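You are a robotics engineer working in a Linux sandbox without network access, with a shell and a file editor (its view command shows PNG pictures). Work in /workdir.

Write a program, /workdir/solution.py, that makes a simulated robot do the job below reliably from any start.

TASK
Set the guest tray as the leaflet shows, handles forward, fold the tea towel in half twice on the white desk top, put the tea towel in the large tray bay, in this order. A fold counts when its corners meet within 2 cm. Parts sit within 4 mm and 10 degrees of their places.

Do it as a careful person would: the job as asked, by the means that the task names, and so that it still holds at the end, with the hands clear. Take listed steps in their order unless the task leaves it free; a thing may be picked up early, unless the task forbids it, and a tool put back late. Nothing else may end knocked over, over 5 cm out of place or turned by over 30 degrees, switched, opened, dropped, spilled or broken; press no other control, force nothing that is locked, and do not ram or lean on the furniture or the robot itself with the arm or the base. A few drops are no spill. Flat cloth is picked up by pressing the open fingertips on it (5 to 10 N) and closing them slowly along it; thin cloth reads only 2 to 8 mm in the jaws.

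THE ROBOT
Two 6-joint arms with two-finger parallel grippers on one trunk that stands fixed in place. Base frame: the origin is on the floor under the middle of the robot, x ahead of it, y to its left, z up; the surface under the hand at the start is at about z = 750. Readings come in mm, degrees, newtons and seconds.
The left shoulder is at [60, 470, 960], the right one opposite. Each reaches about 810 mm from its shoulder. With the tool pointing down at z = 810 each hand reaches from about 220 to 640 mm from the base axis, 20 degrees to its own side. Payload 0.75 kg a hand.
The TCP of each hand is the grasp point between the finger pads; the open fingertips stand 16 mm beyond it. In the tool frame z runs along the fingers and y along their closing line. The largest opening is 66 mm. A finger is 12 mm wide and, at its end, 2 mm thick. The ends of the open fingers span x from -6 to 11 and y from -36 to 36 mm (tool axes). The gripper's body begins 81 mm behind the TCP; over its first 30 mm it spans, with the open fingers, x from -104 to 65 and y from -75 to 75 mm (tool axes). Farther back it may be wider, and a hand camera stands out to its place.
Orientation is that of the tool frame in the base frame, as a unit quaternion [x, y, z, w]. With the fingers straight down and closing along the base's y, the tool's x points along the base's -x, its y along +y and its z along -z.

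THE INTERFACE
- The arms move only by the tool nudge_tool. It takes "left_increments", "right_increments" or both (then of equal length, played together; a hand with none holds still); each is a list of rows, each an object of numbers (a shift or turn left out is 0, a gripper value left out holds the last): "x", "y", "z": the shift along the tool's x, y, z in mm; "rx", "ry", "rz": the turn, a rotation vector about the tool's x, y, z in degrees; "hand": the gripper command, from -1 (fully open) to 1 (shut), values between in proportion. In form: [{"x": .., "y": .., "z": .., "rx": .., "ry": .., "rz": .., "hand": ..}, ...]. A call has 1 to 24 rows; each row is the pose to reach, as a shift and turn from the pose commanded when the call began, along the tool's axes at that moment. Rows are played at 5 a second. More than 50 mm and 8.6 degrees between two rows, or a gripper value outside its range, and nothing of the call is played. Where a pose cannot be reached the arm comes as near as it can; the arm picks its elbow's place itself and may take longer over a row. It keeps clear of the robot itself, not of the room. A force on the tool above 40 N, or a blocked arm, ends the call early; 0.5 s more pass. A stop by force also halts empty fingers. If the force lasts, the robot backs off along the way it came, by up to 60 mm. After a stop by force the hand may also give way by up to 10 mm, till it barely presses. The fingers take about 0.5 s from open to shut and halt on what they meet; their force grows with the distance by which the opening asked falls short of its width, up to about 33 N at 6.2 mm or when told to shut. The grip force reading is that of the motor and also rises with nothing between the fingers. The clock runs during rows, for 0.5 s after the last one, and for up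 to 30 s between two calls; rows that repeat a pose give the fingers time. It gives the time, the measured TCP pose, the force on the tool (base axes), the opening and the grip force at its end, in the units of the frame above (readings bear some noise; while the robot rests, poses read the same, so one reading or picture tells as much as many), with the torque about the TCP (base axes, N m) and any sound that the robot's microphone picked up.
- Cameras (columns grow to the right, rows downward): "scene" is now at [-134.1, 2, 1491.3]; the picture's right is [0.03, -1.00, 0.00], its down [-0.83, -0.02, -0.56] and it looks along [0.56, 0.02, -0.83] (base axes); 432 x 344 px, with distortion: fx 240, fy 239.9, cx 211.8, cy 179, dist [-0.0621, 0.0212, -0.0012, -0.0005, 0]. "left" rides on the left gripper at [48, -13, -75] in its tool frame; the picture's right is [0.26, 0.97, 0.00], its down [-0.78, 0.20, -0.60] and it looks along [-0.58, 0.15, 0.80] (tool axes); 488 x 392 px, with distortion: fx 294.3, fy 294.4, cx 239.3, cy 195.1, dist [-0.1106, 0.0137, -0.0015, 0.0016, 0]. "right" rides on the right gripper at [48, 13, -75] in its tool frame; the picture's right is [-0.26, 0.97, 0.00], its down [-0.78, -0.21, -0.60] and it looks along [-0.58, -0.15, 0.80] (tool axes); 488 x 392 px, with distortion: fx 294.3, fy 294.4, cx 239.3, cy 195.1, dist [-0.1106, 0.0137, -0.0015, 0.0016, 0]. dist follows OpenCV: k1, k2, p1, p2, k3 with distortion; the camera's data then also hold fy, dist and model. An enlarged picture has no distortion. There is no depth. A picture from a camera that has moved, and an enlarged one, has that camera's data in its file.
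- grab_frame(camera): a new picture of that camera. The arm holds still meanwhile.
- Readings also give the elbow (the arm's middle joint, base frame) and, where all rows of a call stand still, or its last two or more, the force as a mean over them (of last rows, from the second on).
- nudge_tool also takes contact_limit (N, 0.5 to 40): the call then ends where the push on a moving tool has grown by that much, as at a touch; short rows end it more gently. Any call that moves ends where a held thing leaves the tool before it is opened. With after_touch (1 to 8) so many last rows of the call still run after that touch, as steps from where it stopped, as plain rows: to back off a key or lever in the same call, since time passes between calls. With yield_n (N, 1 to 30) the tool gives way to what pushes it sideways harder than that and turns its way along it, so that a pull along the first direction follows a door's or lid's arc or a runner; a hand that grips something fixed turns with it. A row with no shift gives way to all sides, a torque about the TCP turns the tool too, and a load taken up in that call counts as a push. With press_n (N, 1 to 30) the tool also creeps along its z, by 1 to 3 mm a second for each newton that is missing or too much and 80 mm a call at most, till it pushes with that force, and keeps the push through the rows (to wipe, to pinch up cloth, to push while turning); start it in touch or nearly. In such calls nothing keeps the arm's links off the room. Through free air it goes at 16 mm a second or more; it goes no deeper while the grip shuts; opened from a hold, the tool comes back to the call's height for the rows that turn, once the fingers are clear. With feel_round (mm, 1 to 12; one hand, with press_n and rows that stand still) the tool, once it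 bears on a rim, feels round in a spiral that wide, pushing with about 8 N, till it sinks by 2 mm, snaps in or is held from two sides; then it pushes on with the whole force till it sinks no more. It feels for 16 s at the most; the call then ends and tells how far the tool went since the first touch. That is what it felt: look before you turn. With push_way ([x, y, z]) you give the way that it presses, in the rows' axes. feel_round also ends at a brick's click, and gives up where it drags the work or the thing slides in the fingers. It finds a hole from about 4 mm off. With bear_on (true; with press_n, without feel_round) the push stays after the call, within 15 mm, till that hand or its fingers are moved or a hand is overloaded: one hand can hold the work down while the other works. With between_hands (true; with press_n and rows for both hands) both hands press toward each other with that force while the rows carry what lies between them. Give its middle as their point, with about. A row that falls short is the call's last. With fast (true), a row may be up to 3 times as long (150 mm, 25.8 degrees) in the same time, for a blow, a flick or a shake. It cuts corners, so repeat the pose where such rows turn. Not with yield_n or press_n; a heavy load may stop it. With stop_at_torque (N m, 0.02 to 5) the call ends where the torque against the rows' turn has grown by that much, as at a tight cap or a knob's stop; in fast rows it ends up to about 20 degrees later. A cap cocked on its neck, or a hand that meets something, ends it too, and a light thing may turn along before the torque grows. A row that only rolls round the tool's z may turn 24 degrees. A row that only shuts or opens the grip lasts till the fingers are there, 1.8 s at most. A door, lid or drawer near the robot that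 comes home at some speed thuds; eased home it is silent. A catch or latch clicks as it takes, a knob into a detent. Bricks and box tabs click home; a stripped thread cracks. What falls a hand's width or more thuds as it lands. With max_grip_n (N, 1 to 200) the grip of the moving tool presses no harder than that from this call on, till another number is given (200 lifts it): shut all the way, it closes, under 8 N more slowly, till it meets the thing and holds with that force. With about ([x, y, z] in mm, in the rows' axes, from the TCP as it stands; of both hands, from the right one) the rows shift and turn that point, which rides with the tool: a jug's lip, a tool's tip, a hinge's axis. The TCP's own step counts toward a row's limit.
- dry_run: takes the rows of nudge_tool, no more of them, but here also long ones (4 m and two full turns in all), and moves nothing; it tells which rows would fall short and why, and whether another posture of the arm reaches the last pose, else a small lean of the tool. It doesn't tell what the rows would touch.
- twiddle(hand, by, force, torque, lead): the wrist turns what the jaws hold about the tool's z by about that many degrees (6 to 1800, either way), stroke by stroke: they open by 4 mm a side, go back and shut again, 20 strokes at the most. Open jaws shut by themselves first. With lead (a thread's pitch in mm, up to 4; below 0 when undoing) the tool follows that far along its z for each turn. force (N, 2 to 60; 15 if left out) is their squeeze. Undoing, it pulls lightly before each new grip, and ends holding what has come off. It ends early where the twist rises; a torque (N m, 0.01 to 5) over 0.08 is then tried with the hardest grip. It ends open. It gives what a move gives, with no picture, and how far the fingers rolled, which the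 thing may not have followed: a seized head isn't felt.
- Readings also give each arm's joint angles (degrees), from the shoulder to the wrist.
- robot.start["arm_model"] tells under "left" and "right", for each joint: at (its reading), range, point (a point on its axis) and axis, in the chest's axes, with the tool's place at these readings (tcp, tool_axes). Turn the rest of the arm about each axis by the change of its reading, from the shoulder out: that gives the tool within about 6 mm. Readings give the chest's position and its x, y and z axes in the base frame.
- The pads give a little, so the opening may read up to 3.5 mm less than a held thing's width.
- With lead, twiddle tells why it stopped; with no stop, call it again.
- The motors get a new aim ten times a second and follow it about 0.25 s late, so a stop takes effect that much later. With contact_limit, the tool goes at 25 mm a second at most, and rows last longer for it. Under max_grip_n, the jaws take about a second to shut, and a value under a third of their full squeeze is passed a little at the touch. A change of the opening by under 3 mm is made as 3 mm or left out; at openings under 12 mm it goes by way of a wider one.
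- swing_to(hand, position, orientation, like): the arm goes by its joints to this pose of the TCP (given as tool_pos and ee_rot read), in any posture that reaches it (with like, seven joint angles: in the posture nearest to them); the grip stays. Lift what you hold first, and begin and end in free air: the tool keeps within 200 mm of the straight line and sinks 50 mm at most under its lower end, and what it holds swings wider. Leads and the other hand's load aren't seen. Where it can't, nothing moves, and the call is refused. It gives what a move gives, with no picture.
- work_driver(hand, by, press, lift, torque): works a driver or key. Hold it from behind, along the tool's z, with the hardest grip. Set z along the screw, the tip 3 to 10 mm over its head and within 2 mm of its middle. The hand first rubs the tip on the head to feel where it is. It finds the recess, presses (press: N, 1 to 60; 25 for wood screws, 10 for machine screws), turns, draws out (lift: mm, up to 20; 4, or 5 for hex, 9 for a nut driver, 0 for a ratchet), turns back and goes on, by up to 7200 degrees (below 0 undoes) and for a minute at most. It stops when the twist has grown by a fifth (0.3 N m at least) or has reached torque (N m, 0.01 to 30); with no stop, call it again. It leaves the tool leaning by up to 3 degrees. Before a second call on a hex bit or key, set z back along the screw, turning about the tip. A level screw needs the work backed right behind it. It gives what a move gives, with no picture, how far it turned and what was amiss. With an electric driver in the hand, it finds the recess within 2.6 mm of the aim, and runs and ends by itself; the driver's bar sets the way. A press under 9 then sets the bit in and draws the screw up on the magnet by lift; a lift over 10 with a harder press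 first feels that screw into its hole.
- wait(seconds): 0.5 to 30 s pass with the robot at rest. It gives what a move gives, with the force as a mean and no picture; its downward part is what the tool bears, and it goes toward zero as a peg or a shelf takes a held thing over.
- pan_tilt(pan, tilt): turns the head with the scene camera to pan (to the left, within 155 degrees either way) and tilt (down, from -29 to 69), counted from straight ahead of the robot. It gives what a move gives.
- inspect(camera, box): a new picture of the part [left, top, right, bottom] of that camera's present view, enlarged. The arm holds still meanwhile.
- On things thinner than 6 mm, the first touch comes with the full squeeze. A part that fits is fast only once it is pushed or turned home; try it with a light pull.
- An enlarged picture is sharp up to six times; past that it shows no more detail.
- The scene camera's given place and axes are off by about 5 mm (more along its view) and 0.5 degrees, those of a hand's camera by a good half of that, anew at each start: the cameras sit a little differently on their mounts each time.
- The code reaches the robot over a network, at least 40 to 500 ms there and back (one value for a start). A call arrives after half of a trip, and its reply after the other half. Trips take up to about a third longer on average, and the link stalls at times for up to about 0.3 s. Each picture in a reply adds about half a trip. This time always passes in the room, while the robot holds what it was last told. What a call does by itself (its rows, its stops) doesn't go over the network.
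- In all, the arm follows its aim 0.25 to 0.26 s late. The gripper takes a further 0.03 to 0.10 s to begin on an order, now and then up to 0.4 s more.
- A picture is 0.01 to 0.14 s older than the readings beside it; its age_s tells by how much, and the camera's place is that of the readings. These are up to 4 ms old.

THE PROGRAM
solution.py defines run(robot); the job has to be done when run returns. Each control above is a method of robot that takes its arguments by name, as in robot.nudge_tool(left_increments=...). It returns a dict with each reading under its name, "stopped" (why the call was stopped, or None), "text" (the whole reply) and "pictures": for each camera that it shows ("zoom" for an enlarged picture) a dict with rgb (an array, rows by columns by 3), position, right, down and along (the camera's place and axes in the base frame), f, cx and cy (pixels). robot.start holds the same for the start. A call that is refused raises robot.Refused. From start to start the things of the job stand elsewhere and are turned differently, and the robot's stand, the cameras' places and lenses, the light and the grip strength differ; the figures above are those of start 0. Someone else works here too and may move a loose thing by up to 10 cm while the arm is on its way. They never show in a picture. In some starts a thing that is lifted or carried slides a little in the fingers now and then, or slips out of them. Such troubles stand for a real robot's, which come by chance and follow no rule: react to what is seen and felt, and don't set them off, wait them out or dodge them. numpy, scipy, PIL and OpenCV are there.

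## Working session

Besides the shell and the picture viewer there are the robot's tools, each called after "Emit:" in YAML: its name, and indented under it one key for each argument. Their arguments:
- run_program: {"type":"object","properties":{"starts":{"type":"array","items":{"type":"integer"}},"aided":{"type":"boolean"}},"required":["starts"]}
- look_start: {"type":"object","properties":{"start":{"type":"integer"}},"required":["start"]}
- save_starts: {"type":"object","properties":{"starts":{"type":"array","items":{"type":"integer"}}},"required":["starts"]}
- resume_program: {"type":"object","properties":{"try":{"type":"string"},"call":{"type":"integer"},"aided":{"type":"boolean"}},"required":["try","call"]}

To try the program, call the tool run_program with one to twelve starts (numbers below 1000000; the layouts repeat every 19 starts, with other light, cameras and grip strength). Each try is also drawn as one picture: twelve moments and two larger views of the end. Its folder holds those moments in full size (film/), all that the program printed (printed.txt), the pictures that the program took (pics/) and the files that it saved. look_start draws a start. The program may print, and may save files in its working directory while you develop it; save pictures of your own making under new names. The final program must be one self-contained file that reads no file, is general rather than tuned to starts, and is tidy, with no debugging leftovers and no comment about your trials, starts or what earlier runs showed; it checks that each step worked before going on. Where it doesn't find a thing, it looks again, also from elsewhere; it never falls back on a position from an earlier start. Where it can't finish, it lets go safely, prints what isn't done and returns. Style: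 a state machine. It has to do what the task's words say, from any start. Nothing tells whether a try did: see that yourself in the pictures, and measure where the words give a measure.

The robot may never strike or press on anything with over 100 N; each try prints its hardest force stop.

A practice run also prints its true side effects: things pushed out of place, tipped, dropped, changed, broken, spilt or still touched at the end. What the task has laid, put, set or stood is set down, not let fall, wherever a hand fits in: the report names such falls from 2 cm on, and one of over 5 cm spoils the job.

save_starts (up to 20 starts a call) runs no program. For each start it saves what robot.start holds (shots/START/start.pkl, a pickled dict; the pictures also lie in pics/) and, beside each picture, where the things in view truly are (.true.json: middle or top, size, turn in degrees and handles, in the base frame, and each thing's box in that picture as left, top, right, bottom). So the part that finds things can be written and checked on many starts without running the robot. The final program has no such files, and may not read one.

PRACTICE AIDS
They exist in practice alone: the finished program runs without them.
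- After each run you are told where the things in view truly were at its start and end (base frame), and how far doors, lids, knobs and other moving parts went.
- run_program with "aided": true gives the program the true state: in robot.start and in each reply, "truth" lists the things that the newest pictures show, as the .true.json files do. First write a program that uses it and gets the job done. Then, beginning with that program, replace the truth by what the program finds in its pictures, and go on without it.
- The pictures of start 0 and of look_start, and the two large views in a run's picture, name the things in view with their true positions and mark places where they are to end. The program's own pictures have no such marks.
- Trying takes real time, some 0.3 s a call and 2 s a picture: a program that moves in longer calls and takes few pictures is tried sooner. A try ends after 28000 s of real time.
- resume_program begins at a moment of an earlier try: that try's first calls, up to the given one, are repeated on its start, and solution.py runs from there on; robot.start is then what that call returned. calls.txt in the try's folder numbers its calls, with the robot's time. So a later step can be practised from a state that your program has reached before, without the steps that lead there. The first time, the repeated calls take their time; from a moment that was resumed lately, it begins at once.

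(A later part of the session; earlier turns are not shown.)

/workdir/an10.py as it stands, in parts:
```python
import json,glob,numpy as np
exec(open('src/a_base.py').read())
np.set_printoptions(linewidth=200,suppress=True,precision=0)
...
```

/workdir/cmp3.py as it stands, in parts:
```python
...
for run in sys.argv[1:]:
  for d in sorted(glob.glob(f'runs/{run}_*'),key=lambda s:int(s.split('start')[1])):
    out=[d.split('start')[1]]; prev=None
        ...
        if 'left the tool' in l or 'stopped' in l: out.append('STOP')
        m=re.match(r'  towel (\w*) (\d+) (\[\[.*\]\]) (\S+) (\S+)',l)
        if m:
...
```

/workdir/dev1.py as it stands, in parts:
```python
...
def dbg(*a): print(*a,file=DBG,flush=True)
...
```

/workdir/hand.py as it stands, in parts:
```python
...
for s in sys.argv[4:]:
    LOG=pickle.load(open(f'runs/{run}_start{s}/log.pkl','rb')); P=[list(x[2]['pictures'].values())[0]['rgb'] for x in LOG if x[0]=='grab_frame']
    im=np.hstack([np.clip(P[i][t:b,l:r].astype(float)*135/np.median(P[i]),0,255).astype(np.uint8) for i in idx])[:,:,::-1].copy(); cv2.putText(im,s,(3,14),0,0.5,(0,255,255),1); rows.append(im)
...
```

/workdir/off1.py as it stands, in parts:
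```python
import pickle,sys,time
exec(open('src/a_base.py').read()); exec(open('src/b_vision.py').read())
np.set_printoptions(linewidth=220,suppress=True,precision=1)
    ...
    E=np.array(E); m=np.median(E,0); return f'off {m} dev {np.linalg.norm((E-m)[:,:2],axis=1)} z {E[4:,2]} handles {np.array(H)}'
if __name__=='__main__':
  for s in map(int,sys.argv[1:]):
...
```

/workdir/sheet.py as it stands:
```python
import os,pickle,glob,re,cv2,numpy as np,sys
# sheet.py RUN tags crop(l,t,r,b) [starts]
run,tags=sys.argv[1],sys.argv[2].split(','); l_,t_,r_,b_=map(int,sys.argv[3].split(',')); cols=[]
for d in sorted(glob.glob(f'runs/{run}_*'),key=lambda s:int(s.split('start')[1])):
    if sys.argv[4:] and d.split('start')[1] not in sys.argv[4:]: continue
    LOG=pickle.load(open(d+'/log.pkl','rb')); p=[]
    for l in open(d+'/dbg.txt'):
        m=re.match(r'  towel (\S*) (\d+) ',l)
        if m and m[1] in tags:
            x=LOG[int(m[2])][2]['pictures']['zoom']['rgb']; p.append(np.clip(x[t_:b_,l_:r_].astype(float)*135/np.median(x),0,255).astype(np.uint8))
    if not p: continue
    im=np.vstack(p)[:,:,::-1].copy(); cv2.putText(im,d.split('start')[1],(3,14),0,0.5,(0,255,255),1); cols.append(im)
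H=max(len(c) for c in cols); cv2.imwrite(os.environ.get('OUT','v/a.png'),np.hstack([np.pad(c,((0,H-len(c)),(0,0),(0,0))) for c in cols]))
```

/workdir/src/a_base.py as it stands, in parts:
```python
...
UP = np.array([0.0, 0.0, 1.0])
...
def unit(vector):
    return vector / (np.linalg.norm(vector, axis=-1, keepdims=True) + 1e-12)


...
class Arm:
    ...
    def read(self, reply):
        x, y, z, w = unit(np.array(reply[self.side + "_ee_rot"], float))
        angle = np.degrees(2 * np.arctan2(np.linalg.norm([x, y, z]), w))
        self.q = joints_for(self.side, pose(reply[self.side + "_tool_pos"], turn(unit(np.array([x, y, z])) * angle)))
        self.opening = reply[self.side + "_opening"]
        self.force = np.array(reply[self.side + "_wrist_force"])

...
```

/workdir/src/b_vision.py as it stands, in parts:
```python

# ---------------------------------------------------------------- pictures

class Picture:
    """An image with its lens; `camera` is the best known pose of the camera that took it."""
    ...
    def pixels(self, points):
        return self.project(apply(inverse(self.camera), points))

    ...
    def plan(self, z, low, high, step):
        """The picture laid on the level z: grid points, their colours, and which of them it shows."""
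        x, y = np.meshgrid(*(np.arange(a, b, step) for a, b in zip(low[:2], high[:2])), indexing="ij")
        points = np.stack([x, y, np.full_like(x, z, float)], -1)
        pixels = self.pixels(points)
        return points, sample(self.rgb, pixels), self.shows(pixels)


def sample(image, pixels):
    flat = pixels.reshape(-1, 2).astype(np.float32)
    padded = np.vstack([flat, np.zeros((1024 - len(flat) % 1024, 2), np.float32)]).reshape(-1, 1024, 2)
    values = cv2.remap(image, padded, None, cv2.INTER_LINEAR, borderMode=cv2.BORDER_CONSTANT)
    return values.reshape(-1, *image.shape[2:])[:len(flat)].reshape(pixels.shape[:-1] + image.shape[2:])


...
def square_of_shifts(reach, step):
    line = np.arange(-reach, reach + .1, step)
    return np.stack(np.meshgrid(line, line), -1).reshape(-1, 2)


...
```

Emit:
run_program:
  starts: [203,222,241,260,207,226,245,264,208,227,246,265]
  aided: true

```text
start 203: the program ran to its end; ended at 306 s after 139 calls; force stops 0; side effects: none; picture: runs/021_start203/film.png
truly, at the start (base frame, mm): guest tray middle [413.0, 27.0, 760.0], turned -92.0 degrees; red cup holder middle [458.0, -195.0, 776.0], turned 180.0 degrees; small white cup middle [294.0, -300.0, 786.0], turned -90.0 degrees; yellow cup holder middle [294.0, -195.0, 776.0], turned 180.0 degrees; small white cup middle [324.0, -408.0, 780.0], turned -148.0 degrees; green cup holder middle [540.0, -195.0, 776.0], turned 180.0 degrees; small white cup middle [458.0, -300.0, 786.0], turned -90.0 degrees; blue cup holder middle [376.0, -195.0, 776.0], turned 180.0 degrees; small white cup middle [636.0, -386.0, 780.0], turned -70.0 degrees; tea towel middle [498.0, 432.0, 751.0], its own corners [[302.0, 592.0, 752.0], [281.0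, 298.0, 751.0], [697.0, 271.0, 754.0], [713.0, 568.0, 752.0]], 99% lying open; white desk top top [507.0, 34.0, 750.0], turned -90.0 degrees; large tray bay top [359.0, 29.0, 755.0], turned -92.0 degrees; cup board middle [414.0, -250.0, 753.0], turned -90.0 degrees; tray leaflet middle [699.0, -60.0, 883.0], turned -90.0 degrees
truly, at the end (base frame, mm): guest tray middle [413.0, 27.0, 760.0], turned -92.0 degrees; red cup holder middle [458.0, -195.0, 776.0], turned 180.0 degrees; small white cup middle [294.0, -300.0, 786.0], turned -90.0 degrees; yellow cup holder middle [294.0, -195.0, 776.0], turned 180.0 degrees; small white cup middle [324.0, -408.0, 780.0], turned -148.0 degrees; green cup holder middle [540.0, -195.0, 776.0], turned 180.0 degrees; small white cup middle [458.0, -300.0, 786.0], turned -90.0 degrees; blue cup holder middle [376.0, -195.0, 776.0], turned 180.0 degrees; small white cup middle [636.0, -386.0, 780.0], turned -70.0 degrees; tea towel middle [361.0, 44.0, 760.0], its own corners [[223.0, 35.0, 752.0], [324.0, 144.0, 778.0], [308.0, 166.0, 763.0], [324.0, 171.0, 766.0]], 35% lying open; white desk top top [507.0, 34.0, 750.0], turned -90.0 degrees; large tray bay top [359.0, 29.0, 755.0], turned -92.0 degrees; cup board middle [414.0, -250.0, 753.0], turned -90.0 degrees
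real 1026 cpu 6

start 222: the program ran to its end; ended at 257 s after 138 calls; force stops 0; side effects: none; picture: runs/021_start222/film.png
truly, at the start (base frame, mm): guest tray middle [413.0, 27.0, 760.0], turned -92.0 degrees; red cup holder middle [458.0, -195.0, 776.0], turned -180.0 degrees; small white cup middle [294.0, -300.0, 786.0], turned -90.0 degrees; yellow cup holder middle [294.0, -195.0, 776.0], turned -180.0 degrees; small white cup middle [324.0, -408.0, 780.0], turned -148.0 degrees; green cup holder middle [540.0, -195.0, 776.0], turned -180.0 degrees; small white cup middle [458.0, -300.0, 786.0], turned -90.0 degrees; blue cup holder middle [376.0, -195.0, 776.0], turned -180.0 degrees; small white cup middle [636.0, -386.0, 780.0], turned -70.0 degrees; tea towel middle [498.0, 432.0, 751.0], its own corners [[302.0, 592.0, 752.0], [281.0, 298.0, 751.0], [697.0, 272.0, 754.0], [713.0, 568.0, 752.0]], 99% lying open; white desk top top [507.0, 35.0, 750.0], turned -90.0 degrees; large tray bay top [359.0, 30.0, 755.0], turned -92.0 degrees; cup board middle [414.0, -250.0, 753.0], turned -90.0 degrees
truly, at the end (base frame, mm): guest tray middle [413.0, 27.0, 760.0], turned -92.0 degrees; red cup holder middle [458.0, -195.0, 776.0], turned -180.0 degrees; small white cup middle [294.0, -300.0, 786.0], turned -90.0 degrees; yellow cup holder middle [294.0, -195.0, 776.0], turned -180.0 degrees; small white cup middle [324.0, -408.0, 780.0], turned -148.0 degrees; green cup holder middle [540.0, -195.0, 776.0], turned -180.0 degrees; small white cup middle [458.0, -300.0, 786.0], turned -90.0 degrees; blue cup holder middle [376.0, -195.0, 776.0], turned -180.0 degrees; small white cup middle [636.0, -386.0, 780.0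], turned -70.0 degrees; tea towel middle [358.0, 24.0, 759.0], its own corners [[276.0, 107.0, 763.0], [290.0, 128.0, 756.0], [267.0, 116.0, 758.0], [307.0, 132.0, 757.0]], 27% lying open; white desk top top [507.0, 35.0, 750.0], turned -90.0 degrees; large tray bay top [359.0, 30.0, 755.0], turned -92.0 degrees; cup board middle [414.0, -250.0, 753.0], turned -90.0 degrees
real 1003 cpu 6

start 241: the program ran to its end; ended at 235 s after 127 calls; force stops 0; side effects: none; picture: runs/021_start241/film.png
truly, at the start (base frame, mm): guest tray middle [413.0, 27.0, 760.0], turned -92.0 degrees; red cup holder middle [458.0, -195.0, 776.0], turned -180.0 degrees; small white cup middle [294.0, -300.0, 786.0], turned -90.0 degrees; yellow cup holder middle [294.0, -195.0, 776.0], turned -180.0 degrees; small white cup middle [324.0, -408.0, 780.0], turned -148.0 degrees; green cup holder middle [540.0, -195.0, 776.0], turned -180.0 degrees; small white cup middle [458.0, -300.0, 786.0], turned -90.0 degrees; blue cup holder middle [376.0, -195.0, 776.0], turned -180.0 degrees; small white cup middle [636.0, -386.0, 780.0], turned -70.0 degrees; tea towel middle [498.0, 432.0, 751.0], its own corners [[302.0, 592.0, 752.0], [281.0, 298.0, 751.0], [697.0, 272.0, 754.0], [713.0, 568.0, 752.0]], 99% lying open; white desk top top [507.0, 35.0, 750.0], turned -90.0 degrees; large tray bay top [359.0, 30.0, 755.0], turned -92.0 degrees; cup board middle [414.0, -250.0, 753.0], turned -90.0 degrees; tray leaflet middle [699.0, -60.0, 883.0], turned -90.0 degrees
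truly, at the end (base frame, mm): guest tray middle [413.0, 27.0, 760.0], turned -92.0 degrees; red cup holder middle [458.0, -195.0, 776.0], turned -180.0 degrees; small white cup middle [294.0, -300.0, 786.0], turned -90.0 degrees; yellow cup holder middle [294.0, -195.0, 776.0], turned -180.0 degrees; small white cup middle [324.0, -408.0, 780.0], turned -148.0 degrees; green cup holder middle [540.0, -195.0, 776.0], turned -180.0 degrees; small white cup middle [458.0, -300.0, 786.0], turned -90.0 degrees; blue cup holder middle [376.0, -195.0, 776.0], turned -180.0 degrees; small white cup middle [636.0, -386.0, 780.0], turned -70.0 degrees; tea towel middle [347.0, 11.0, 760.0], its own corners [[309.0, 95.0, 776.0], [313.0, 112.0, 767.0], [347.0, 100.0, 760.0], [290.0, 137.0, 757.0]], 27% lying open; white desk top top [507.0, 35.0, 750.0], turned -90.0 degrees; large tray bay top [359.0, 30.0, 755.0], turned -92.0 degrees; cup board middle [414.0, -250.0, 753.0], turned -90.0 degrees
real 907 cpu 6

start 260: the program ran to its end; ended at 260 s after 147 calls; force stops 0; side effects: none; picture: runs/021_start260/film.png
truly, at the start (base frame, mm): guest tray middle [413.0, 27.0, 760.0], turned -92.0 degrees; red cup holder middle [458.0, -195.0, 776.0], turned -180.0 degrees; small white cup middle [294.0, -300.0, 786.0], turned -90.0 degrees; yellow cup holder middle [294.0, -195.0, 776.0], turned -180.0 degrees; small white cup middle [324.0, -408.0, 780.0], turned -148.0 degrees; green cup holder middle [540.0, -195.0, 776.0], turned -180.0 degrees; small white cup middle [458.0, -300.0, 786.0], turned -90.0 degrees; blue cup holder middle [376.0, -195.0, 776.0], turned -180.0 degrees; small white cup middle [636.0, -386.0, 780.0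], turned -70.0 degrees; tea towel middle [498.0, 432.0, 751.0], its own corners [[302.0, 592.0, 752.0], [281.0, 298.0, 751.0], [697.0, 272.0, 754.0], [713.0, 568.0, 752.0]], 99% lying open; white desk top top [507.0, 35.0, 750.0], turned -90.0 degrees; large tray bay top [359.0, 30.0, 755.0], turned -92.0 degrees; cup board middle [414.0, -250.0, 753.0], turned -90.0 degrees; tray leaflet middle [699.0, -60.0, 883.0], turned -90.0 degrees
truly, at the end (base frame, mm): guest tray middle [413.0, 27.0, 760.0], turned -92.0 degrees; red cup holder middle [458.0, -195.0, 776.0], turned -180.0 degrees; small white cup middle [294.0, -300.0, 786.0], turned -90.0 degrees; yellow cup holder middle [294.0, -195.0, 776.0], turned -180.0 degrees; small white cup middle [324.0, -408.0, 780.0], turned -148.0 degrees; green cup holder middle [540.0, -195.0, 776.0], turned -180.0 degrees; small white cup middle [458.0, -300.0, 786.0], turned -90.0 degrees; blue cup holder middle [376.0, -195.0, 776.0], turned -180.0 degrees; small white cup middle [636.0, -386.0, 780.0], turned -70.0 degrees; tea towel middle [357.0, 30.0, 759.0], its own corners [[288.0, 127.0, 769.0], [298.0, 124.0, 759.0], [293.0, 132.0, 764.0], [282.0, 133.0, 756.0]], 25% lying open; white desk top top [507.0, 35.0, 750.0], turned -90.0 degrees; large tray bay top [359.0, 30.0, 755.0], turned -92.0 degrees; cup board middle [414.0, -250.0, 753.0], turned -90.0 degrees
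real 932 cpu 6

start 207: the program ran to its end; ended at 229 s after 125 calls; force stops 0; side effects: none; picture: runs/021_start207/film.png
truly, at the start (base frame, mm): guest tray middle [405.0, 37.0, 760.0], turned -94.0 degrees; red cup holder middle [441.0, -184.0, 776.0], turned -178.0 degrees; small white cup middle [385.0, -290.0, 786.0], turned -7.0 degrees; yellow cup holder middle [277.0, -191.0, 776.0], turned -178.0 degrees; small white cup middle [396.0, -394.0, 780.0], turned -8.0 degrees; green cup holder middle [523.0, -180.0, 776.0], turned -178.0 degrees; small white cup middle [481.0, -280.0, 786.0], turned -4.0 degrees; blue cup holder middle [359.0, -188.0, 776.0], turned -178.0 degrees; small white cup middle [672.0, -338.0, 780.0], turned -37.0 degrees; tea towel middle [497.0, 448.0, 751.0], its own corners [[296.0, 602.0, 752.0], [284.0, 307.0, 751.0], [701.0, 294.0, 754.0], [708.0, 591.0, 752.0]], 99% lying open; white desk top top [507.0, 34.0, 750.0], turned -90.0 degrees; large tray bay top [350.0, 41.0, 755.0], turned -94.0 degrees; cup board middle [399.0, -241.0, 753.0], turned -88.0 degrees; tray leaflet middle [696.0, -52.0, 883.0], turned -89.0 degrees
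truly, at the end (base frame, mm): guest tray middle [405.0, 37.0, 760.0], turned -94.0 degrees; red cup holder middle [441.0, -184.0, 776.0], turned -178.0 degrees; small white cup middle [385.0, -290.0, 786.0], turned -7.0 degrees; yellow cup holder middle [277.0, -191.0, 776.0], turned -178.0 degrees; small white cup middle [396.0, -394.0, 780.0], turned -8.0 degrees; green cup holder middle [523.0, -180.0, 776.0], turned -178.0 degrees; small white cup middle [481.0, -280.0, 786.0], turned -4.0 degrees; blue cup holder middle [359.0, -188.0, 776.0], turned -178.0 degrees; small white cup middle [672.0, -338.0, 780.0], turned -37.0 degrees; tea towel middle [346.0, 38.0, 761.0], its own corners [[351.0, -58.0, 766.0], [304.0, 118.0, 783.0], [320.0, 152.0, 767.0], [284.0, 164.0, 757.0]], 27% lying open; white desk top top [507.0, 34.0, 750.0], turned -90.0 degrees; large tray bay top [350.0, 41.0, 755.0], turned -94.0 degrees; cup board middle [399.0, -241.0, 753.0], turned -88.0 degrees
real 850 cpu 6

start 226: the program ran to its end; ended at 296 s after 135 calls; force stops 0; side effects: none; picture: runs/021_start226/film.png
truly, at the start (base frame, mm): guest tray middle [405.0, 37.0, 760.0], turned -94.0 degrees; red cup holder middle [441.0, -184.0, 776.0], turned -178.0 degrees; small white cup middle [385.0, -290.0, 786.0], turned -7.0 degrees; yellow cup holder middle [277.0, -191.0, 776.0], turned -178.0 degrees; small white cup middle [396.0, -394.0, 780.0], turned -8.0 degrees; green cup holder middle [523.0, -180.0, 776.0], turned -178.0 degrees; small white cup middle [481.0, -280.0, 786.0], turned -4.0 degrees; blue cup holder middle [359.0, -188.0, 776.0], turned -178.0 degrees; small white cup middle [672.0, -338.0, 780.0], turned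 -37.0 degrees; tea towel middle [497.0, 448.0, 751.0], its own corners [[296.0, 602.0, 752.0], [284.0, 307.0, 751.0], [701.0, 294.0, 754.0], [708.0, 591.0, 752.0]], 99% lying open; white desk top top [507.0, 34.0, 750.0], turned -90.0 degrees; large tray bay top [350.0, 41.0, 755.0], turned -94.0 degrees; cup board middle [399.0, -241.0, 753.0], turned -88.0 degrees; tray leaflet middle [696.0, -52.0, 883.0], turned -89.0 degrees
truly, at the end (base frame, mm): guest tray middle [405.0, 37.0, 760.0], turned -94.0 degrees; red cup holder middle [441.0, -184.0, 776.0], turned -178.0 degrees; small white cup middle [385.0, -290.0, 786.0], turned -7.0 degrees; yellow cup holder middle [277.0, -191.0, 776.0], turned -178.0 degrees; small white cup middle [396.0, -394.0, 780.0], turned -8.0 degrees; green cup holder middle [523.0, -180.0, 776.0], turned -178.0 degrees; small white cup middle [481.0, -280.0, 786.0], turned -4.0 degrees; blue cup holder middle [359.0, -188.0, 776.0], turned -178.0 degrees; small white cup middle [672.0, -338.0, 780.0], turned -37.0 degrees; tea towel middle [346.0, 16.0, 761.0], its own corners [[347.0, -35.0, 770.0], [344.0, 31.0, 772.0], [286.0, 123.0, 760.0], [289.0, 139.0, 757.0]], 27% lying open; white desk top top [507.0, 34.0, 750.0], turned -90.0 degrees; large tray bay top [350.0, 41.0, 755.0], turned -94.0 degrees; cup board middle [399.0, -241.0, 753.0], turned -88.0 degrees
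real 1029 cpu 6

start 245: the program crashed; ended at 121 s after 72 calls; force stops 0; side effects: none; picture: runs/021_start245/film.png
truly, at the start (base frame, mm): guest tray middle [405.0, 37.0, 760.0], turned -94.0 degrees; red cup holder middle [441.0, -184.0, 776.0], turned -178.0 degrees; small white cup middle [385.0, -290.0, 786.0], turned -7.0 degrees; yellow cup holder middle [277.0, -191.0, 776.0], turned -178.0 degrees; small white cup middle [396.0, -394.0, 780.0], turned -8.0 degrees; green cup holder middle [523.0, -180.0, 776.0], turned -178.0 degrees; small white cup middle [481.0, -280.0, 786.0], turned -4.0 degrees; blue cup holder middle [359.0, -188.0, 776.0], turned -178.0 degrees; small white cup middle [672.0, -338.0, 780.0], turned -37.0 degrees; tea towel middle [497.0, 448.0, 751.0], its own corners [[296.0, 602.0, 752.0], [284.0, 307.0, 751.0], [701.0, 294.0, 754.0], [708.0, 591.0, 752.0]], 99% lying open; white desk top top [507.0, 34.0, 750.0], turned -90.0 degrees; large tray bay top [350.0, 41.0, 755.0], turned -94.0 degrees; cup board middle [399.0, -241.0, 753.0], turned -88.0 degrees; tray leaflet middle [696.0, -52.0, 883.0], turned -89.0 degrees
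truly, at the end (base frame, mm): guest tray middle [405.0, 37.0, 760.0], turned -94.0 degrees; red cup holder middle [441.0, -184.0, 776.0], turned -178.0 degrees; small white cup middle [385.0, -290.0, 786.0], turned -7.0 degrees; yellow cup holder middle [277.0, -191.0, 776.0], turned -178.0 degrees; small white cup middle [396.0, -394.0, 780.0], turned -8.0 degrees; green cup holder middle [523.0, -180.0, 776.0], turned -178.0 degrees; small white cup middle [481.0, -280.0, 786.0], turned -4.0 degrees; blue cup holder middle [359.0, -188.0, 776.0], turned -178.0 degrees; small white cup middle [672.0, -338.0, 780.0], turned -37.0 degrees; tea towel middle [508.0, 507.0, 755.0], its own corners [[297.0, 605.0, 752.0], [421.0, 408.0, 751.0], [708.0, 476.0, 751.0], [712.0, 580.0, 752.0]], 52% lying open; white desk top top [507.0, 34.0, 750.0], turned -90.0 degrees; large tray bay top [350.0, 41.0, 755.0], turned -94.0 degrees; cup board middle [399.0, -241.0, 753.0], turned -88.0 degrees
real 283 cpu 5
Traceback (most recent call last):
  File "solution.py", line 838, in run
    try: main(Rec(robot))
         ~~~~^^^^^^^^^^^^
  File "solution.py", line 1081, in main
    c=flap4(C,c,1,*V[2:4],(-8,-14)); c=flap4(C,c,-1,*V[4:],(-4,-12))
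  File "solution.py", line 1040, in flap4
    L.jaws(w,w); lift(L,30); c=away(C,'MISS'); hl+=2; w+=2
                 ~~~~^^^^^^
  File "solution.py", line 904, in lift
    T=raised(L.tool(),h); carry(L,[T if L.margin(T)>8 else tips_pose(L,tips(L)+UP*h,yaw_of(L))],10)
                                                           ~~~~~~~~~^^^^^^^^^^^^^^^^^^^^^^^^^^
  File "solution.py", line 860, in tips_pose
    if L.margin(T)<0: raise Trouble(f'limit {q}')
                      ^^^^^^^^^^^^^^^^^^^^^^^^^^^
<run_path>.Trouble: limit [ -0.1  50.3  36.1   2.3  87.4 175.3]

start 264: the program crashed; ended at 213 s after 124 calls; force stops 0; side effects: none; picture: runs/021_start264/film.png
truly, at the start (base frame, mm): guest tray middle [405.0, 37.0, 760.0], turned -94.0 degrees; red cup holder middle [441.0, -184.0, 776.0], turned -178.0 degrees; small white cup middle [385.0, -290.0, 786.0], turned -7.0 degrees; yellow cup holder middle [277.0, -191.0, 776.0], turned -178.0 degrees; small white cup middle [396.0, -394.0, 780.0], turned -8.0 degrees; green cup holder middle [523.0, -180.0, 776.0], turned -178.0 degrees; small white cup middle [481.0, -280.0, 786.0], turned -4.0 degrees; blue cup holder middle [359.0, -188.0, 776.0], turned -178.0 degrees; small white cup middle [672.0, -338.0, 780.0], turned -37.0 degrees; tea towel middle [497.0, 448.0, 751.0], its own corners [[296.0, 602.0, 752.0], [284.0, 307.0, 751.0], [701.0, 294.0, 754.0], [708.0, 591.0, 752.0]], 99% lying open; white desk top top [507.0, 34.0, 750.0], turned -90.0 degrees; large tray bay top [350.0, 41.0, 755.0], turned -94.0 degrees; cup board middle [399.0, -241.0, 753.0], turned -88.0 degrees; tray leaflet middle [696.0, -52.0, 883.0], turned -89.0 degrees
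truly, at the end (base frame, mm): guest tray middle [405.0, 37.0, 760.0], turned -94.0 degrees; red cup holder middle [441.0, -184.0, 776.0], turned -178.0 degrees; small white cup middle [385.0, -290.0, 786.0], turned -7.0 degrees; yellow cup holder middle [277.0, -191.0, 776.0], turned -178.0 degrees; small white cup middle [396.0, -394.0, 780.0], turned -8.0 degrees; green cup holder middle [523.0, -180.0, 776.0], turned -178.0 degrees; small white cup middle [481.0, -280.0, 786.0], turned -4.0 degrees; blue cup holder middle [359.0, -188.0, 776.0], turned -178.0 degrees; small white cup middle [672.0, -338.0, 780.0], turned -37.0 degrees; tea towel middle [493.0, 531.0, 753.0], its own corners [[291.0, 600.0, 751.0], [291.0, 591.0, 759.0], [691.0, 618.0, 759.0], [706.0, 585.0, 752.0]], 52% lying open; white desk top top [507.0, 34.0, 750.0], turned -90.0 degrees; large tray bay top [350.0, 41.0, 755.0], turned -94.0 degrees; cup board middle [399.0, -241.0, 753.0], turned -88.0 degrees
real 675 cpu 6
Traceback (most recent call last):
  File "solution.py", line 838, in run
    try: main(Rec(robot))
         ~~~~^^^^^^^^^^^^
  File "solution.py", line 1082, in main
    c,a=direct3(C,c,72,*S); drag(C,c,a,(30,36,42)[k%3],40)
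                            ~~~~^^^^^^^^^^^^^^^^^^^^^^^^^^
  File "solution.py", line 1067, in drag
    if not os.environ.get('MOCK'): k=np.nonzero(f>f[-10:].mean()+.07)[0].max(); crease=pts[k]*FLAT; dbg('   crease at',120+k)
                                     ~~~~~~~~~~~~~~~~~~~~~~~~~~~~~~~~~~~~~~~^^
ValueError: zero-size array to reduction operation maximum which has no identity

start 208: the program ran to its end; ended at 240 s after 127 calls; force stops 0; side effects: none; picture: runs/021_start208/film.png
truly, at the start (base frame, mm): guest tray middle [406.0, 33.0, 760.0], turned -89.0 degrees; red cup holder middle [474.0, -191.0, 776.0], turned -31.0 degrees; small white cup middle [341.0, -314.0, 786.0], turned 82.0 degrees; yellow cup holder middle [294.0, -195.0, 776.0], turned 180.0 degrees; small white cup middle [402.0, -420.0, 780.0], turned -105.0 degrees; green cup holder middle [505.0, -434.0, 770.0], turned 142.0 degrees; small white cup middle [458.0, -300.0, 786.0], turned -90.0 degrees; blue cup holder middle [376.0, -195.0, 776.0], turned 180.0 degrees; small white cup middle [540.0, -300.0, 786.0], turned -90.0 degrees; tea towel middle [474.0, 395.0, 751.0], its own corners [[294.0, 572.0, 752.0], [245.0, 281.0, 751.0], [657.0, 217.0, 754.0], [701.0, 511.0, 752.0]], 99% lying open; white desk top top [507.0, 34.0, 750.0], turned -90.0 degrees; large tray bay top [352.0, 32.0, 755.0], turned -89.0 degrees; cup board middle [414.0, -250.0, 753.0], turned -90.0 degrees; tray leaflet middle [691.0, -55.0, 883.0], turned -90.0 degrees
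truly, at the end (base frame, mm): guest tray middle [406.0, 33.0, 760.0], turned -89.0 degrees; red cup holder middle [474.0, -191.0, 776.0], turned -31.0 degrees; small white cup middle [341.0, -314.0, 786.0], turned 82.0 degrees; yellow cup holder middle [294.0, -195.0, 776.0], turned 180.0 degrees; small white cup middle [402.0, -420.0, 780.0], turned -105.0 degrees; green cup holder middle [505.0, -434.0, 770.0], turned 142.0 degrees; small white cup middle [458.0, -300.0, 786.0], turned -90.0 degrees; blue cup holder middle [376.0, -195.0, 776.0], turned 180.0 degrees; small white cup middle [540.0, -300.0, 786.0], turned -90.0 degrees; tea towel middle [482.0, 482.0, 755.0], its own corners [[405.0, 503.0, 758.0], [590.0, 528.0, 770.0], [600.0, 550.0, 757.0], [609.0, 513.0, 752.0]], 30% lying open; white desk top top [507.0, 34.0, 750.0], turned -90.0 degrees; large tray bay top [352.0, 32.0, 755.0], turned -89.0 degrees; cup board middle [414.0, -250.0, 753.0], turned -90.0 degrees
real 759 cpu 6

start 227: the program ran to its end; ended at 297 s after 125 calls; force stops 0; side effects: none; picture: runs/021_start227/film.png
truly, at the start (base frame, mm): guest tray middle [406.0, 33.0, 760.0], turned -89.0 degrees; red cup holder middle [474.0, -191.0, 776.0], turned -31.0 degrees; small white cup middle [341.0, -314.0, 786.0], turned 82.0 degrees; yellow cup holder middle [294.0, -195.0, 776.0], turned 180.0 degrees; small white cup middle [402.0, -420.0, 780.0], turned -105.0 degrees; green cup holder middle [506.0, -434.0, 770.0], turned 142.0 degrees; small white cup middle [458.0, -300.0, 786.0], turned -90.0 degrees; blue cup holder middle [376.0, -195.0, 776.0], turned 180.0 degrees; small white cup middle [540.0, -300.0, 786.0], turned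 -90.0 degrees; tea towel middle [474.0, 395.0, 751.0], its own corners [[293.0, 572.0, 752.0], [245.0, 281.0, 751.0], [657.0, 217.0, 754.0], [701.0, 511.0, 752.0]], 99% lying open; white desk top top [507.0, 35.0, 750.0], turned -90.0 degrees; large tray bay top [352.0, 32.0, 755.0], turned -89.0 degrees; cup board middle [414.0, -250.0, 753.0], turned -90.0 degrees; tray leaflet middle [691.0, -55.0, 883.0], turned -90.0 degrees
truly, at the end (base frame, mm): guest tray middle [406.0, 33.0, 760.0], turned -89.0 degrees; red cup holder middle [474.0, -191.0, 776.0], turned -31.0 degrees; small white cup middle [341.0, -314.0, 786.0], turned 82.0 degrees; yellow cup holder middle [294.0, -195.0, 776.0], turned 180.0 degrees; small white cup middle [402.0, -420.0, 780.0], turned -105.0 degrees; green cup holder middle [506.0, -434.0, 770.0], turned 142.0 degrees; small white cup middle [458.0, -300.0, 786.0], turned -90.0 degrees; blue cup holder middle [376.0, -195.0, 776.0], turned 180.0 degrees; small white cup middle [540.0, -300.0, 786.0], turned -90.0 degrees; tea towel middle [352.0, 31.0, 759.0], its own corners [[283.0, 133.0, 763.0], [278.0, 139.0, 756.0], [270.0, 123.0, 756.0], [293.0, 129.0, 756.0]], 27% lying open; white desk top top [507.0, 35.0, 750.0], turned -90.0 degrees; large tray bay top [352.0, 32.0, 755.0], turned -89.0 degrees; cup board middle [414.0, -250.0, 753.0], turned -90.0 degrees
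real 1089 cpu 6

start 246: the program ran to its end; ended at 238 s after 125 calls; force stops 0; side effects: none; picture: runs/021_start246/film.png
truly, at the start (base frame, mm): guest tray middle [406.0, 33.0, 760.0], turned -89.0 degrees; red cup holder middle [474.0, -191.0, 776.0], turned -31.0 degrees; small white cup middle [341.0, -314.0, 786.0], turned 82.0 degrees; yellow cup holder middle [294.0, -195.0, 776.0], turned 180.0 degrees; small white cup middle [402.0, -420.0, 780.0], turned -105.0 degrees; green cup holder middle [505.0, -434.0, 770.0], turned 142.0 degrees; small white cup middle [458.0, -300.0, 786.0], turned -90.0 degrees; blue cup holder middle [376.0, -195.0, 776.0], turned 180.0 degrees; small white cup middle [540.0, -300.0, 786.0], turned -90.0 degrees; tea towel middle [474.0, 395.0, 751.0], its own corners [[294.0, 572.0, 752.0], [245.0, 281.0, 751.0], [657.0, 217.0, 754.0], [701.0, 511.0, 752.0]], 99% lying open; white desk top top [507.0, 34.0, 750.0], turned -90.0 degrees; large tray bay top [352.0, 32.0, 755.0], turned -89.0 degrees; cup board middle [414.0, -250.0, 753.0], turned -90.0 degrees; tray leaflet middle [691.0, -55.0, 883.0], turned -90.0 degrees
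truly, at the end (base frame, mm): guest tray middle [406.0, 33.0, 760.0], turned -89.0 degrees; red cup holder middle [474.0, -191.0, 776.0], turned -31.0 degrees; small white cup middle [341.0, -314.0, 786.0], turned 82.0 degrees; yellow cup holder middle [294.0, -195.0, 776.0], turned 180.0 degrees; small white cup middle [402.0, -420.0, 780.0], turned -105.0 degrees; green cup holder middle [505.0, -434.0, 770.0], turned 142.0 degrees; small white cup middle [458.0, -300.0, 786.0], turned -90.0 degrees; blue cup holder middle [376.0, -195.0, 776.0], turned 180.0 degrees; small white cup middle [540.0, -300.0, 786.0], turned -90.0 degrees; tea towel middle [352.0, 34.0, 760.0], its own corners [[330.0, -55.0, 759.0], [294.0, 141.0, 768.0], [275.0, 149.0, 758.0], [309.0, 162.0, 757.0]], 30% lying open; white desk top top [507.0, 34.0, 750.0], turned -90.0 degrees; large tray bay top [352.0, 32.0, 755.0], turned -89.0 degrees; cup board middle [414.0, -250.0, 753.0], turned -90.0 degrees
real 898 cpu 6

start 265: the program crashed; ended at 205 s after 122 calls; force stops 0; side effects: none; picture: runs/021_start265/film.png
truly, at the start (base frame, mm): guest tray middle [406.0, 33.0, 760.0], turned -89.0 degrees; red cup holder middle [474.0, -191.0, 776.0], turned -31.0 degrees; small white cup middle [341.0, -314.0, 786.0], turned 82.0 degrees; yellow cup holder middle [294.0, -195.0, 776.0], turned 180.0 degrees; small white cup middle [402.0, -420.0, 780.0], turned -105.0 degrees; green cup holder middle [505.0, -434.0, 770.0], turned 142.0 degrees; small white cup middle [458.0, -300.0, 786.0], turned -90.0 degrees; blue cup holder middle [376.0, -195.0, 776.0], turned 180.0 degrees; small white cup middle [540.0, -300.0, 786.0], turned -90.0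 degrees; tea towel middle [474.0, 395.0, 751.0], its own corners [[294.0, 572.0, 752.0], [245.0, 281.0, 751.0], [657.0, 217.0, 754.0], [701.0, 511.0, 752.0]], 99% lying open; white desk top top [507.0, 34.0, 750.0], turned -90.0 degrees; large tray bay top [352.0, 32.0, 755.0], turned -89.0 degrees; cup board middle [414.0, -250.0, 753.0], turned -90.0 degrees; tray leaflet middle [691.0, -55.0, 883.0], turned -90.0 degrees
truly, at the end (base frame, mm): guest tray middle [406.0, 33.0, 760.0], turned -89.0 degrees; red cup holder middle [474.0, -191.0, 776.0], turned -31.0 degrees; small white cup middle [341.0, -314.0, 786.0], turned 82.0 degrees; yellow cup holder middle [294.0, -195.0, 776.0], turned 180.0 degrees; small white cup middle [402.0, -420.0, 780.0], turned -105.0 degrees; green cup holder middle [505.0, -434.0, 770.0], turned 142.0 degrees; small white cup middle [458.0, -300.0, 786.0], turned -90.0 degrees; blue cup holder middle [376.0, -195.0, 776.0], turned 180.0 degrees; small white cup middle [540.0, -300.0, 786.0], turned -90.0 degrees; tea towel middle [475.0, 475.0, 754.0], its own corners [[281.0, 583.0, 752.0], [297.0, 566.0, 758.0], [673.0, 506.0, 759.0], [691.0, 521.0, 752.0]], 50% lying open; white desk top top [507.0, 34.0, 750.0], turned -90.0 degrees; large tray bay top [352.0, 32.0, 755.0], turned -89.0 degrees; cup board middle [414.0, -250.0, 753.0], turned -90.0 degrees
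real 631 cpu 6
Traceback (most recent call last):
  File "solution.py", line 838, in run
    try: main(Rec(robot))
         ~~~~^^^^^^^^^^^^
  File "solution.py", line 1082, in main
    c,a=direct3(C,c,72,*S); drag(C,c,a,(30,36,42)[k%3],40)
                            ~~~~^^^^^^^^^^^^^^^^^^^^^^^^^^
  File "solution.py", line 1067, in drag
    if not os.environ.get('MOCK'): k=np.nonzero(f>f[-10:].mean()+.07)[0].max(); crease=pts[k]*FLAT; dbg('   crease at',120+k)
                                     ~~~~~~~~~~~~~~~~~~~~~~~~~~~~~~~~~~~~~~~^^
ValueError: zero-size array to reduction operation maximum which has no identity
```

```bash
cd /workdir && python3 cmp3.py 021 && grep -h pressed runs/021_*/dbg.txt | head -8; python3 sheet.py 021 FLAP,hang,SECOND,BAY 0,0,280,280 203 222 241 260 207 226 && OUT=v/b.png python3 sheet.py 021 FLAP,hang,SECOND,BAY 0,0,280,280 245 264 208 227 246 265
```

```text
203 158 -8 170 -12 110 0 / 30 2 3 -15 14 1 | o2.4 N(143,-184,-1)F(-173,-181,2)d3/10 o1.8 N(136,-187,-1)F(6,1,6)d2/3 o2.0 N(5,-13,7)F(-7,11,6)d5/2 o2.2 STOP o2.2 SEC 10(143,-35,14) 23(-9,13,6) 30(200,-26,-3) max 201 o3.7 BAY 10(109,-101,26) 23(-5,16,-3) 30(136,-101,14) max 169
207 158 -8 170 -12 110 0 / 28 -4 0 -15 14 1 | o2.2 N(153,-177,-1)F(-169,-173,2)d1/9 o2.0 N(147,-185,-1)F(-3,-26,23)d19/18 o2.1 N(2,6,10)F(-19,-61,3)d1/1 o2.1 SEC 10(141,48,24) 23(-9,-41,11) 30(212,83,0) max 227 o4.2 BAY 10(176,47,17) 23(-12,-36,10) 30(222,67,-9) max 232
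208 158 -8 170 -12 110 0 / 26 2 3 30 25 5 | o2.0 N(151,-169,-1)F(-173,-165,2)d2/9 o1.7 N(144,-175,-1)F(2,22,4)d15/10 o1.7 N(4,5,6)F(-4,27,3)d1/1 o2.0 SEC 10(184,24,10) 23(-9,36,5) 30(202,9,-9) max 202 o29.7 BAY 10(185,25,12) 23(-9,37,5) 30(204,10,-6) max 204
222 158 0 170 -2 150 -5 / 34 2 3 -15 14 1 | o2.2 N(150,-177,-1)F(-173,-156,1)d3/10 o1.9 N(141,-185,-1)F(-3,24,8)d11/6 o1.9 N(-3,-4,6)F(-11,29,7)d2/0 o0.0 o3.0 SEC 10(12,3,11) 23(-11,31,6) 30(72,-2,-14) max 73 o4.1 BAY 10(21,-14,-7) 23(-16,40,1) 30(25,-31,-6) max 43
226 158 0 170 -2 150 -5 / 28 -4 0 30 25 3 | o2.0 N(116,-183,1)F(-162,-208,2)d12/6 o2.0 N(111,-174,1)F(9,-11,5)d0/1 o2.3 N(1,-24,2)F(-15,0,4)d11/6 o3.1 SEC 10(70,9,-8) 23(-15,0,4) 30(182,86,-28) max 203 SEC 10(66,13,-5) 23(-15,0,4) 30(159,88,-23) max 183 o5.9 BAY 10(66,3,2) 23(-16,3,3) 30(174,58,-13) max 183
227 158 0 170 -2 150 -5 / 34 2 3 0 18 1 | o2.3 N(160,-179,-1)F(-157,-156,1)d7/15 o1.9 N(153,-186,-1)F(3,15,5)d7/3 o2.3 N(6,2,8)F(-5,20,5)d2/5 o3.0 SEC 10(0,1,-10) 23(-3,23,1) 30(-7,-9,-10) max 23 o3.4 BAY 10(6,5,-7) 23(-6,23,0) 30(-4,-10,-7) max 23
241 158 -8 150 -12 150 5 / 30 2 3 30 14 2 | o2.1 N(150,-173,-1)F(-168,-162,2)d6/9 o1.6 N(145,-178,-1)F(-13,-21,35)d10/6 o1.9 N(-6,3,9)F(-28,-67,4)d1/0 o6.9 SEC 10(19,0,-5) 23(-34,-61,2) 30(38,26,-16) max 69 o6.5 BAY 10(17,-4,-9) 23(-37,-57,3) 30(42,19,-19) max 68
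245 158 -8 150 -12 150 5 / 30 2 3 40 25 4 | o1.9 N(157,-171,-1)F(-99,-136,1)d1/19 o0.0 o1.5
246 158 -8 150 -12 150 5 / 30 2 3 30 14 1 | o2.1 N(166,-174,-1)F(-175,-169,1)d10/10 o1.7 N(159,-178,-1)F(5,13,5)d7/3 o1.9 N(5,3,7)F(-5,24,3)d1/1 o1.9 SEC 10(153,24,14) 23(-12,31,3) 30(216,20,-3) max 216 o2.5 BAY 10(196,36,9) 23(-13,34,1) 30(217,21,-2) max 218
260 165 -15 170 -20 150 -12 / 34 2 3 30 14 3 | o2.2 N(148,-199,-1)F(-168,-200,2)d3/10 o1.9 N(144,-202,-1)F(1,-17,10)d4/15 o2.0 N(13,-9,6)F(-2,-14,10)d10/9 o0.0 o3.2 SEC 10(20,-4,10) 23(-2,-14,10) 30(75,21,-10) max 78 SEC 10(-7,-10,-9) 23(1,-11,7) 30(-1,6,-13) max 17 o3.2 BAY 10(-3,-10,-10) 23(-1,-11,8) 30(6,6,-13) max 18
264 165 -15 170 -20 150 -12 / 34 2 3 40 20 5 | o2.0 N(155,-162,-1)F(-178,-169,2)d6/7 o2.4 N(150,-165,-1)F(-3,21,7)d5/2 o2.4 N(0,-8,8)F(-15,32,7)d2/1 o0.0 o0.0 SEC 10(0,-9,8) 23(-15,33,7) 30(415,-15,1) max 415
265 165 -15 170 -20 150 -12 / 34 2 3 30 14 2 | o2.1 N(162,-169,-1)F(-105,-151,0)d2/15 o1.9 N(133,-191,-1)F(0,-14,14)d3/22 o1.7 N(19,-14,6)F(-15,-18,7)d13/7 o0.0 o0.0 SEC 10(16,-17,6) 23(-18,-15,7) 30(410,-62,0) max 414
    pressed [-1.6  0.5 -0.3] roll 3.8276107690909154 wanted 2.99862940950203
    pressed [-1.  -0.5 -0.1] roll 3.830096135936157 wanted 2.99862940950203
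    pressed [-7.   0.5 -5.5] roll 4.5835913097782095 wanted 3.996751539253506
    pressed [-1.3 -1.8 -1.4] roll 0.8778408086693066 wanted 0.0
    pressed [-3.4  0.2 -5.4] roll 5.186312954973416 wanted 3.9967515392535033
    pressed [ 0.2 -1.   1.8] roll 3.412030238695777 wanted 2.9986294095020303
    pressed [-3.4  0.3 -2.5] roll 5.538113225748556 wanted 3.996751539253506
    pressed [-1.6  0.3 -0.3] roll 3.8138171797357936 wanted 2.9986294095020294
```

View /workdir/v/a.png

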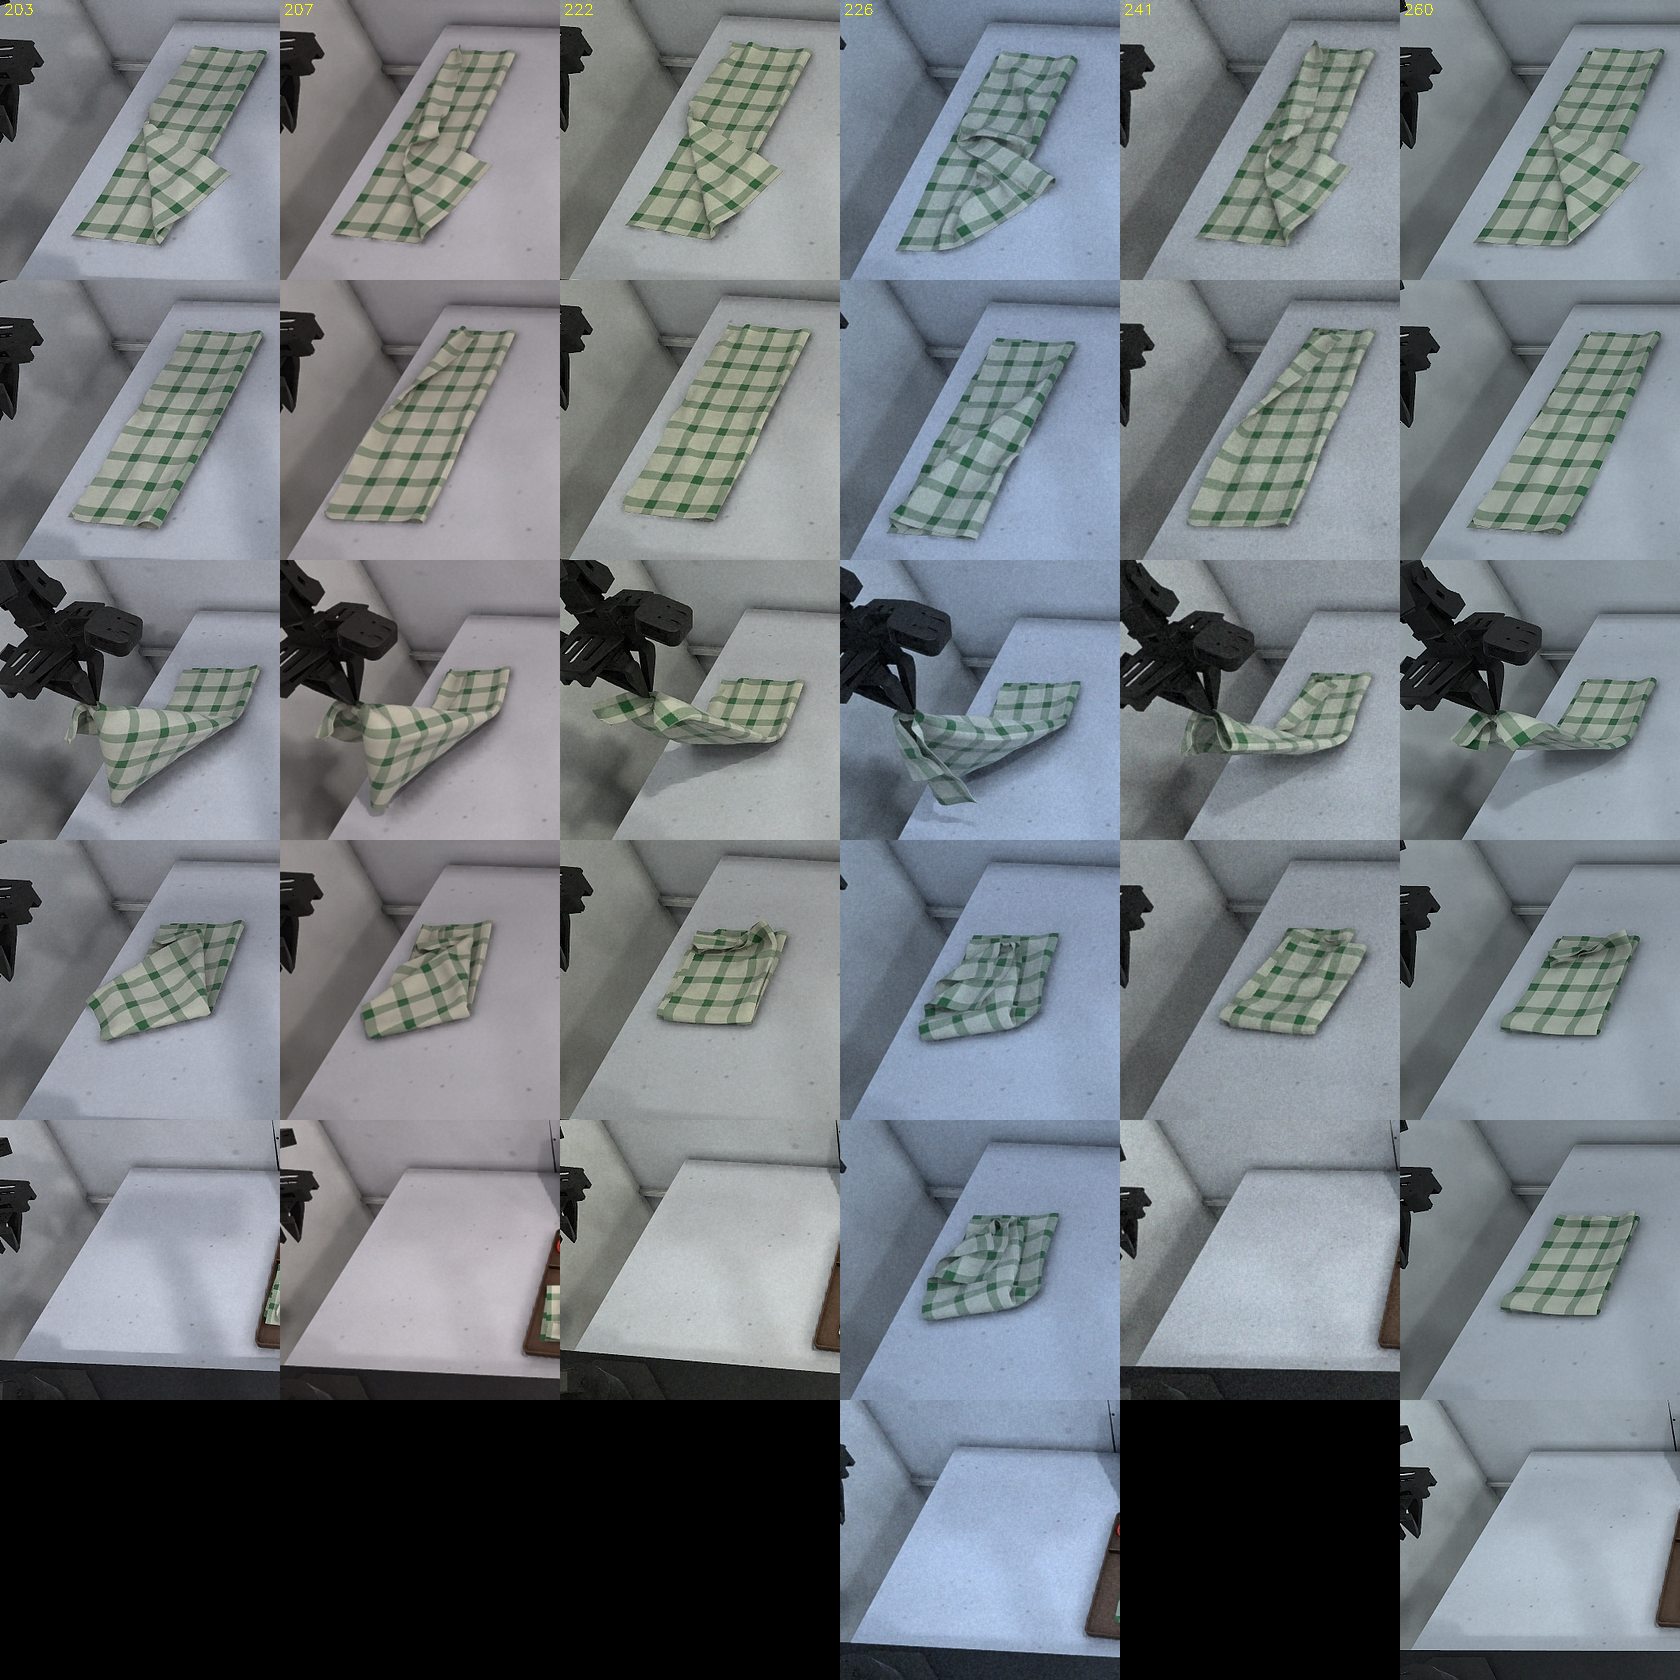

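```bash
cd /workdir && cat > plan.py <<'E'
import os,pickle,glob,re,cv2,numpy as np,sys,ast
exec(open('src/a_base.py').read()); exec(open('src/b_vision.py').read())
# plan.py RUNS tag[#n],.. [starts]  : towel-frame plan views
def views(d):
    LOG=pickle.load(open(d+'/log.pkl','rb')); out=[]; H=None
    for l in open(d+'/dbg.txt'):
        m=re.match(r'  towel (\w*) (\d+) (\[\[.*\]\]) ',l)
        if m: out.append((m[1],Picture('scene',LOG[int(m[2])][2]['pictures']['zoom']),np.array(ast.literal_eval(m[3]),float)))
    return out
def offset(pic,c):
    best=[]
    for i in range(4):
        a,b=unit(c[(i+1)%4]-c[i]),unit(c[i-1]-c[i]); s=np.arange(6,60,3.)[:,None]
        ins=np.vstack([c[i]+s*a+2.5*b,c[i]+s*b+2.5*a]); outs=np.vstack([c[i]+s*a-2.5*b,c[i]+s*b-2.5*a]); sh=np.c_[square_of_shifts(26,1),np.zeros(53*53)]
        f=np.log((pic.rgb[...,1]+3)/(pic.rgb[...,2]+3)); sc=np.tanh((sample(f,pic.pixels(ins+sh[:,None]))-sample(f,pic.pixels(outs+sh[:,None])))/.08).mean(1); best.append(sh[sc.argmax()])
    return np.array(best)
if __name__=='__main__':
  cols=[]
  for run in sys.argv[1].split(','):
   for d in sorted(glob.glob(f'runs/{run}_*'),key=lambda s:int(s.split('start')[1])):
    if sys.argv[3:] and d.split('start')[1] not in sys.argv[3:]: continue
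    V=views(d); off=offset(*V[0][1:]); p=[]
    for tag in sys.argv[2].split(','):
        name,_,n=tag.partition('#'); hit=[v for v in V if v[0]==name]
        if len(hit)<=int(n or 0): p.append(np.zeros((307,173,3),np.uint8)); continue
        _,pic,c=hit[int(n or 0)]; a,b=c[0]+off[0],c[3]+off[3]; u=unit((b-a)*[1,1,0]); v=np.cross(UP,u); o=(a+b)/2
        s,t=np.meshgrid(np.arange(230,-230,-1.5),np.arange(40,-219.5,-1.5),indexing='ij'); pts=o+s[...,None]*u+t[...,None]*v; pts[...,2]=754
        im=sample(pic.rgb,pic.pixels(pts)); im=np.clip(im*150/np.median(im),0,255).astype(np.uint8)[:,:,::-1].copy()
        for y in (0,-148.5): im[::3,int((40-y)/1.5)]=(0,0,255)
        cv2.putText(im,'%s %d,%d'%(d.split('start')[1],(c[1]-c[0])@v,(c[2]-c[3])@v),(3,12),0,0.4,(255,0,0),1); p.append(im)
    cols.append(np.vstack(p))
  cv2.imwrite(os.environ.get('OUT','v/a.png'),np.hstack(cols))
E
python3 plan.py 021 down,MID,FLAP,FLAP#1 203 207 208 222 226 227 241 246 260 264
```

```text
(no output)
```

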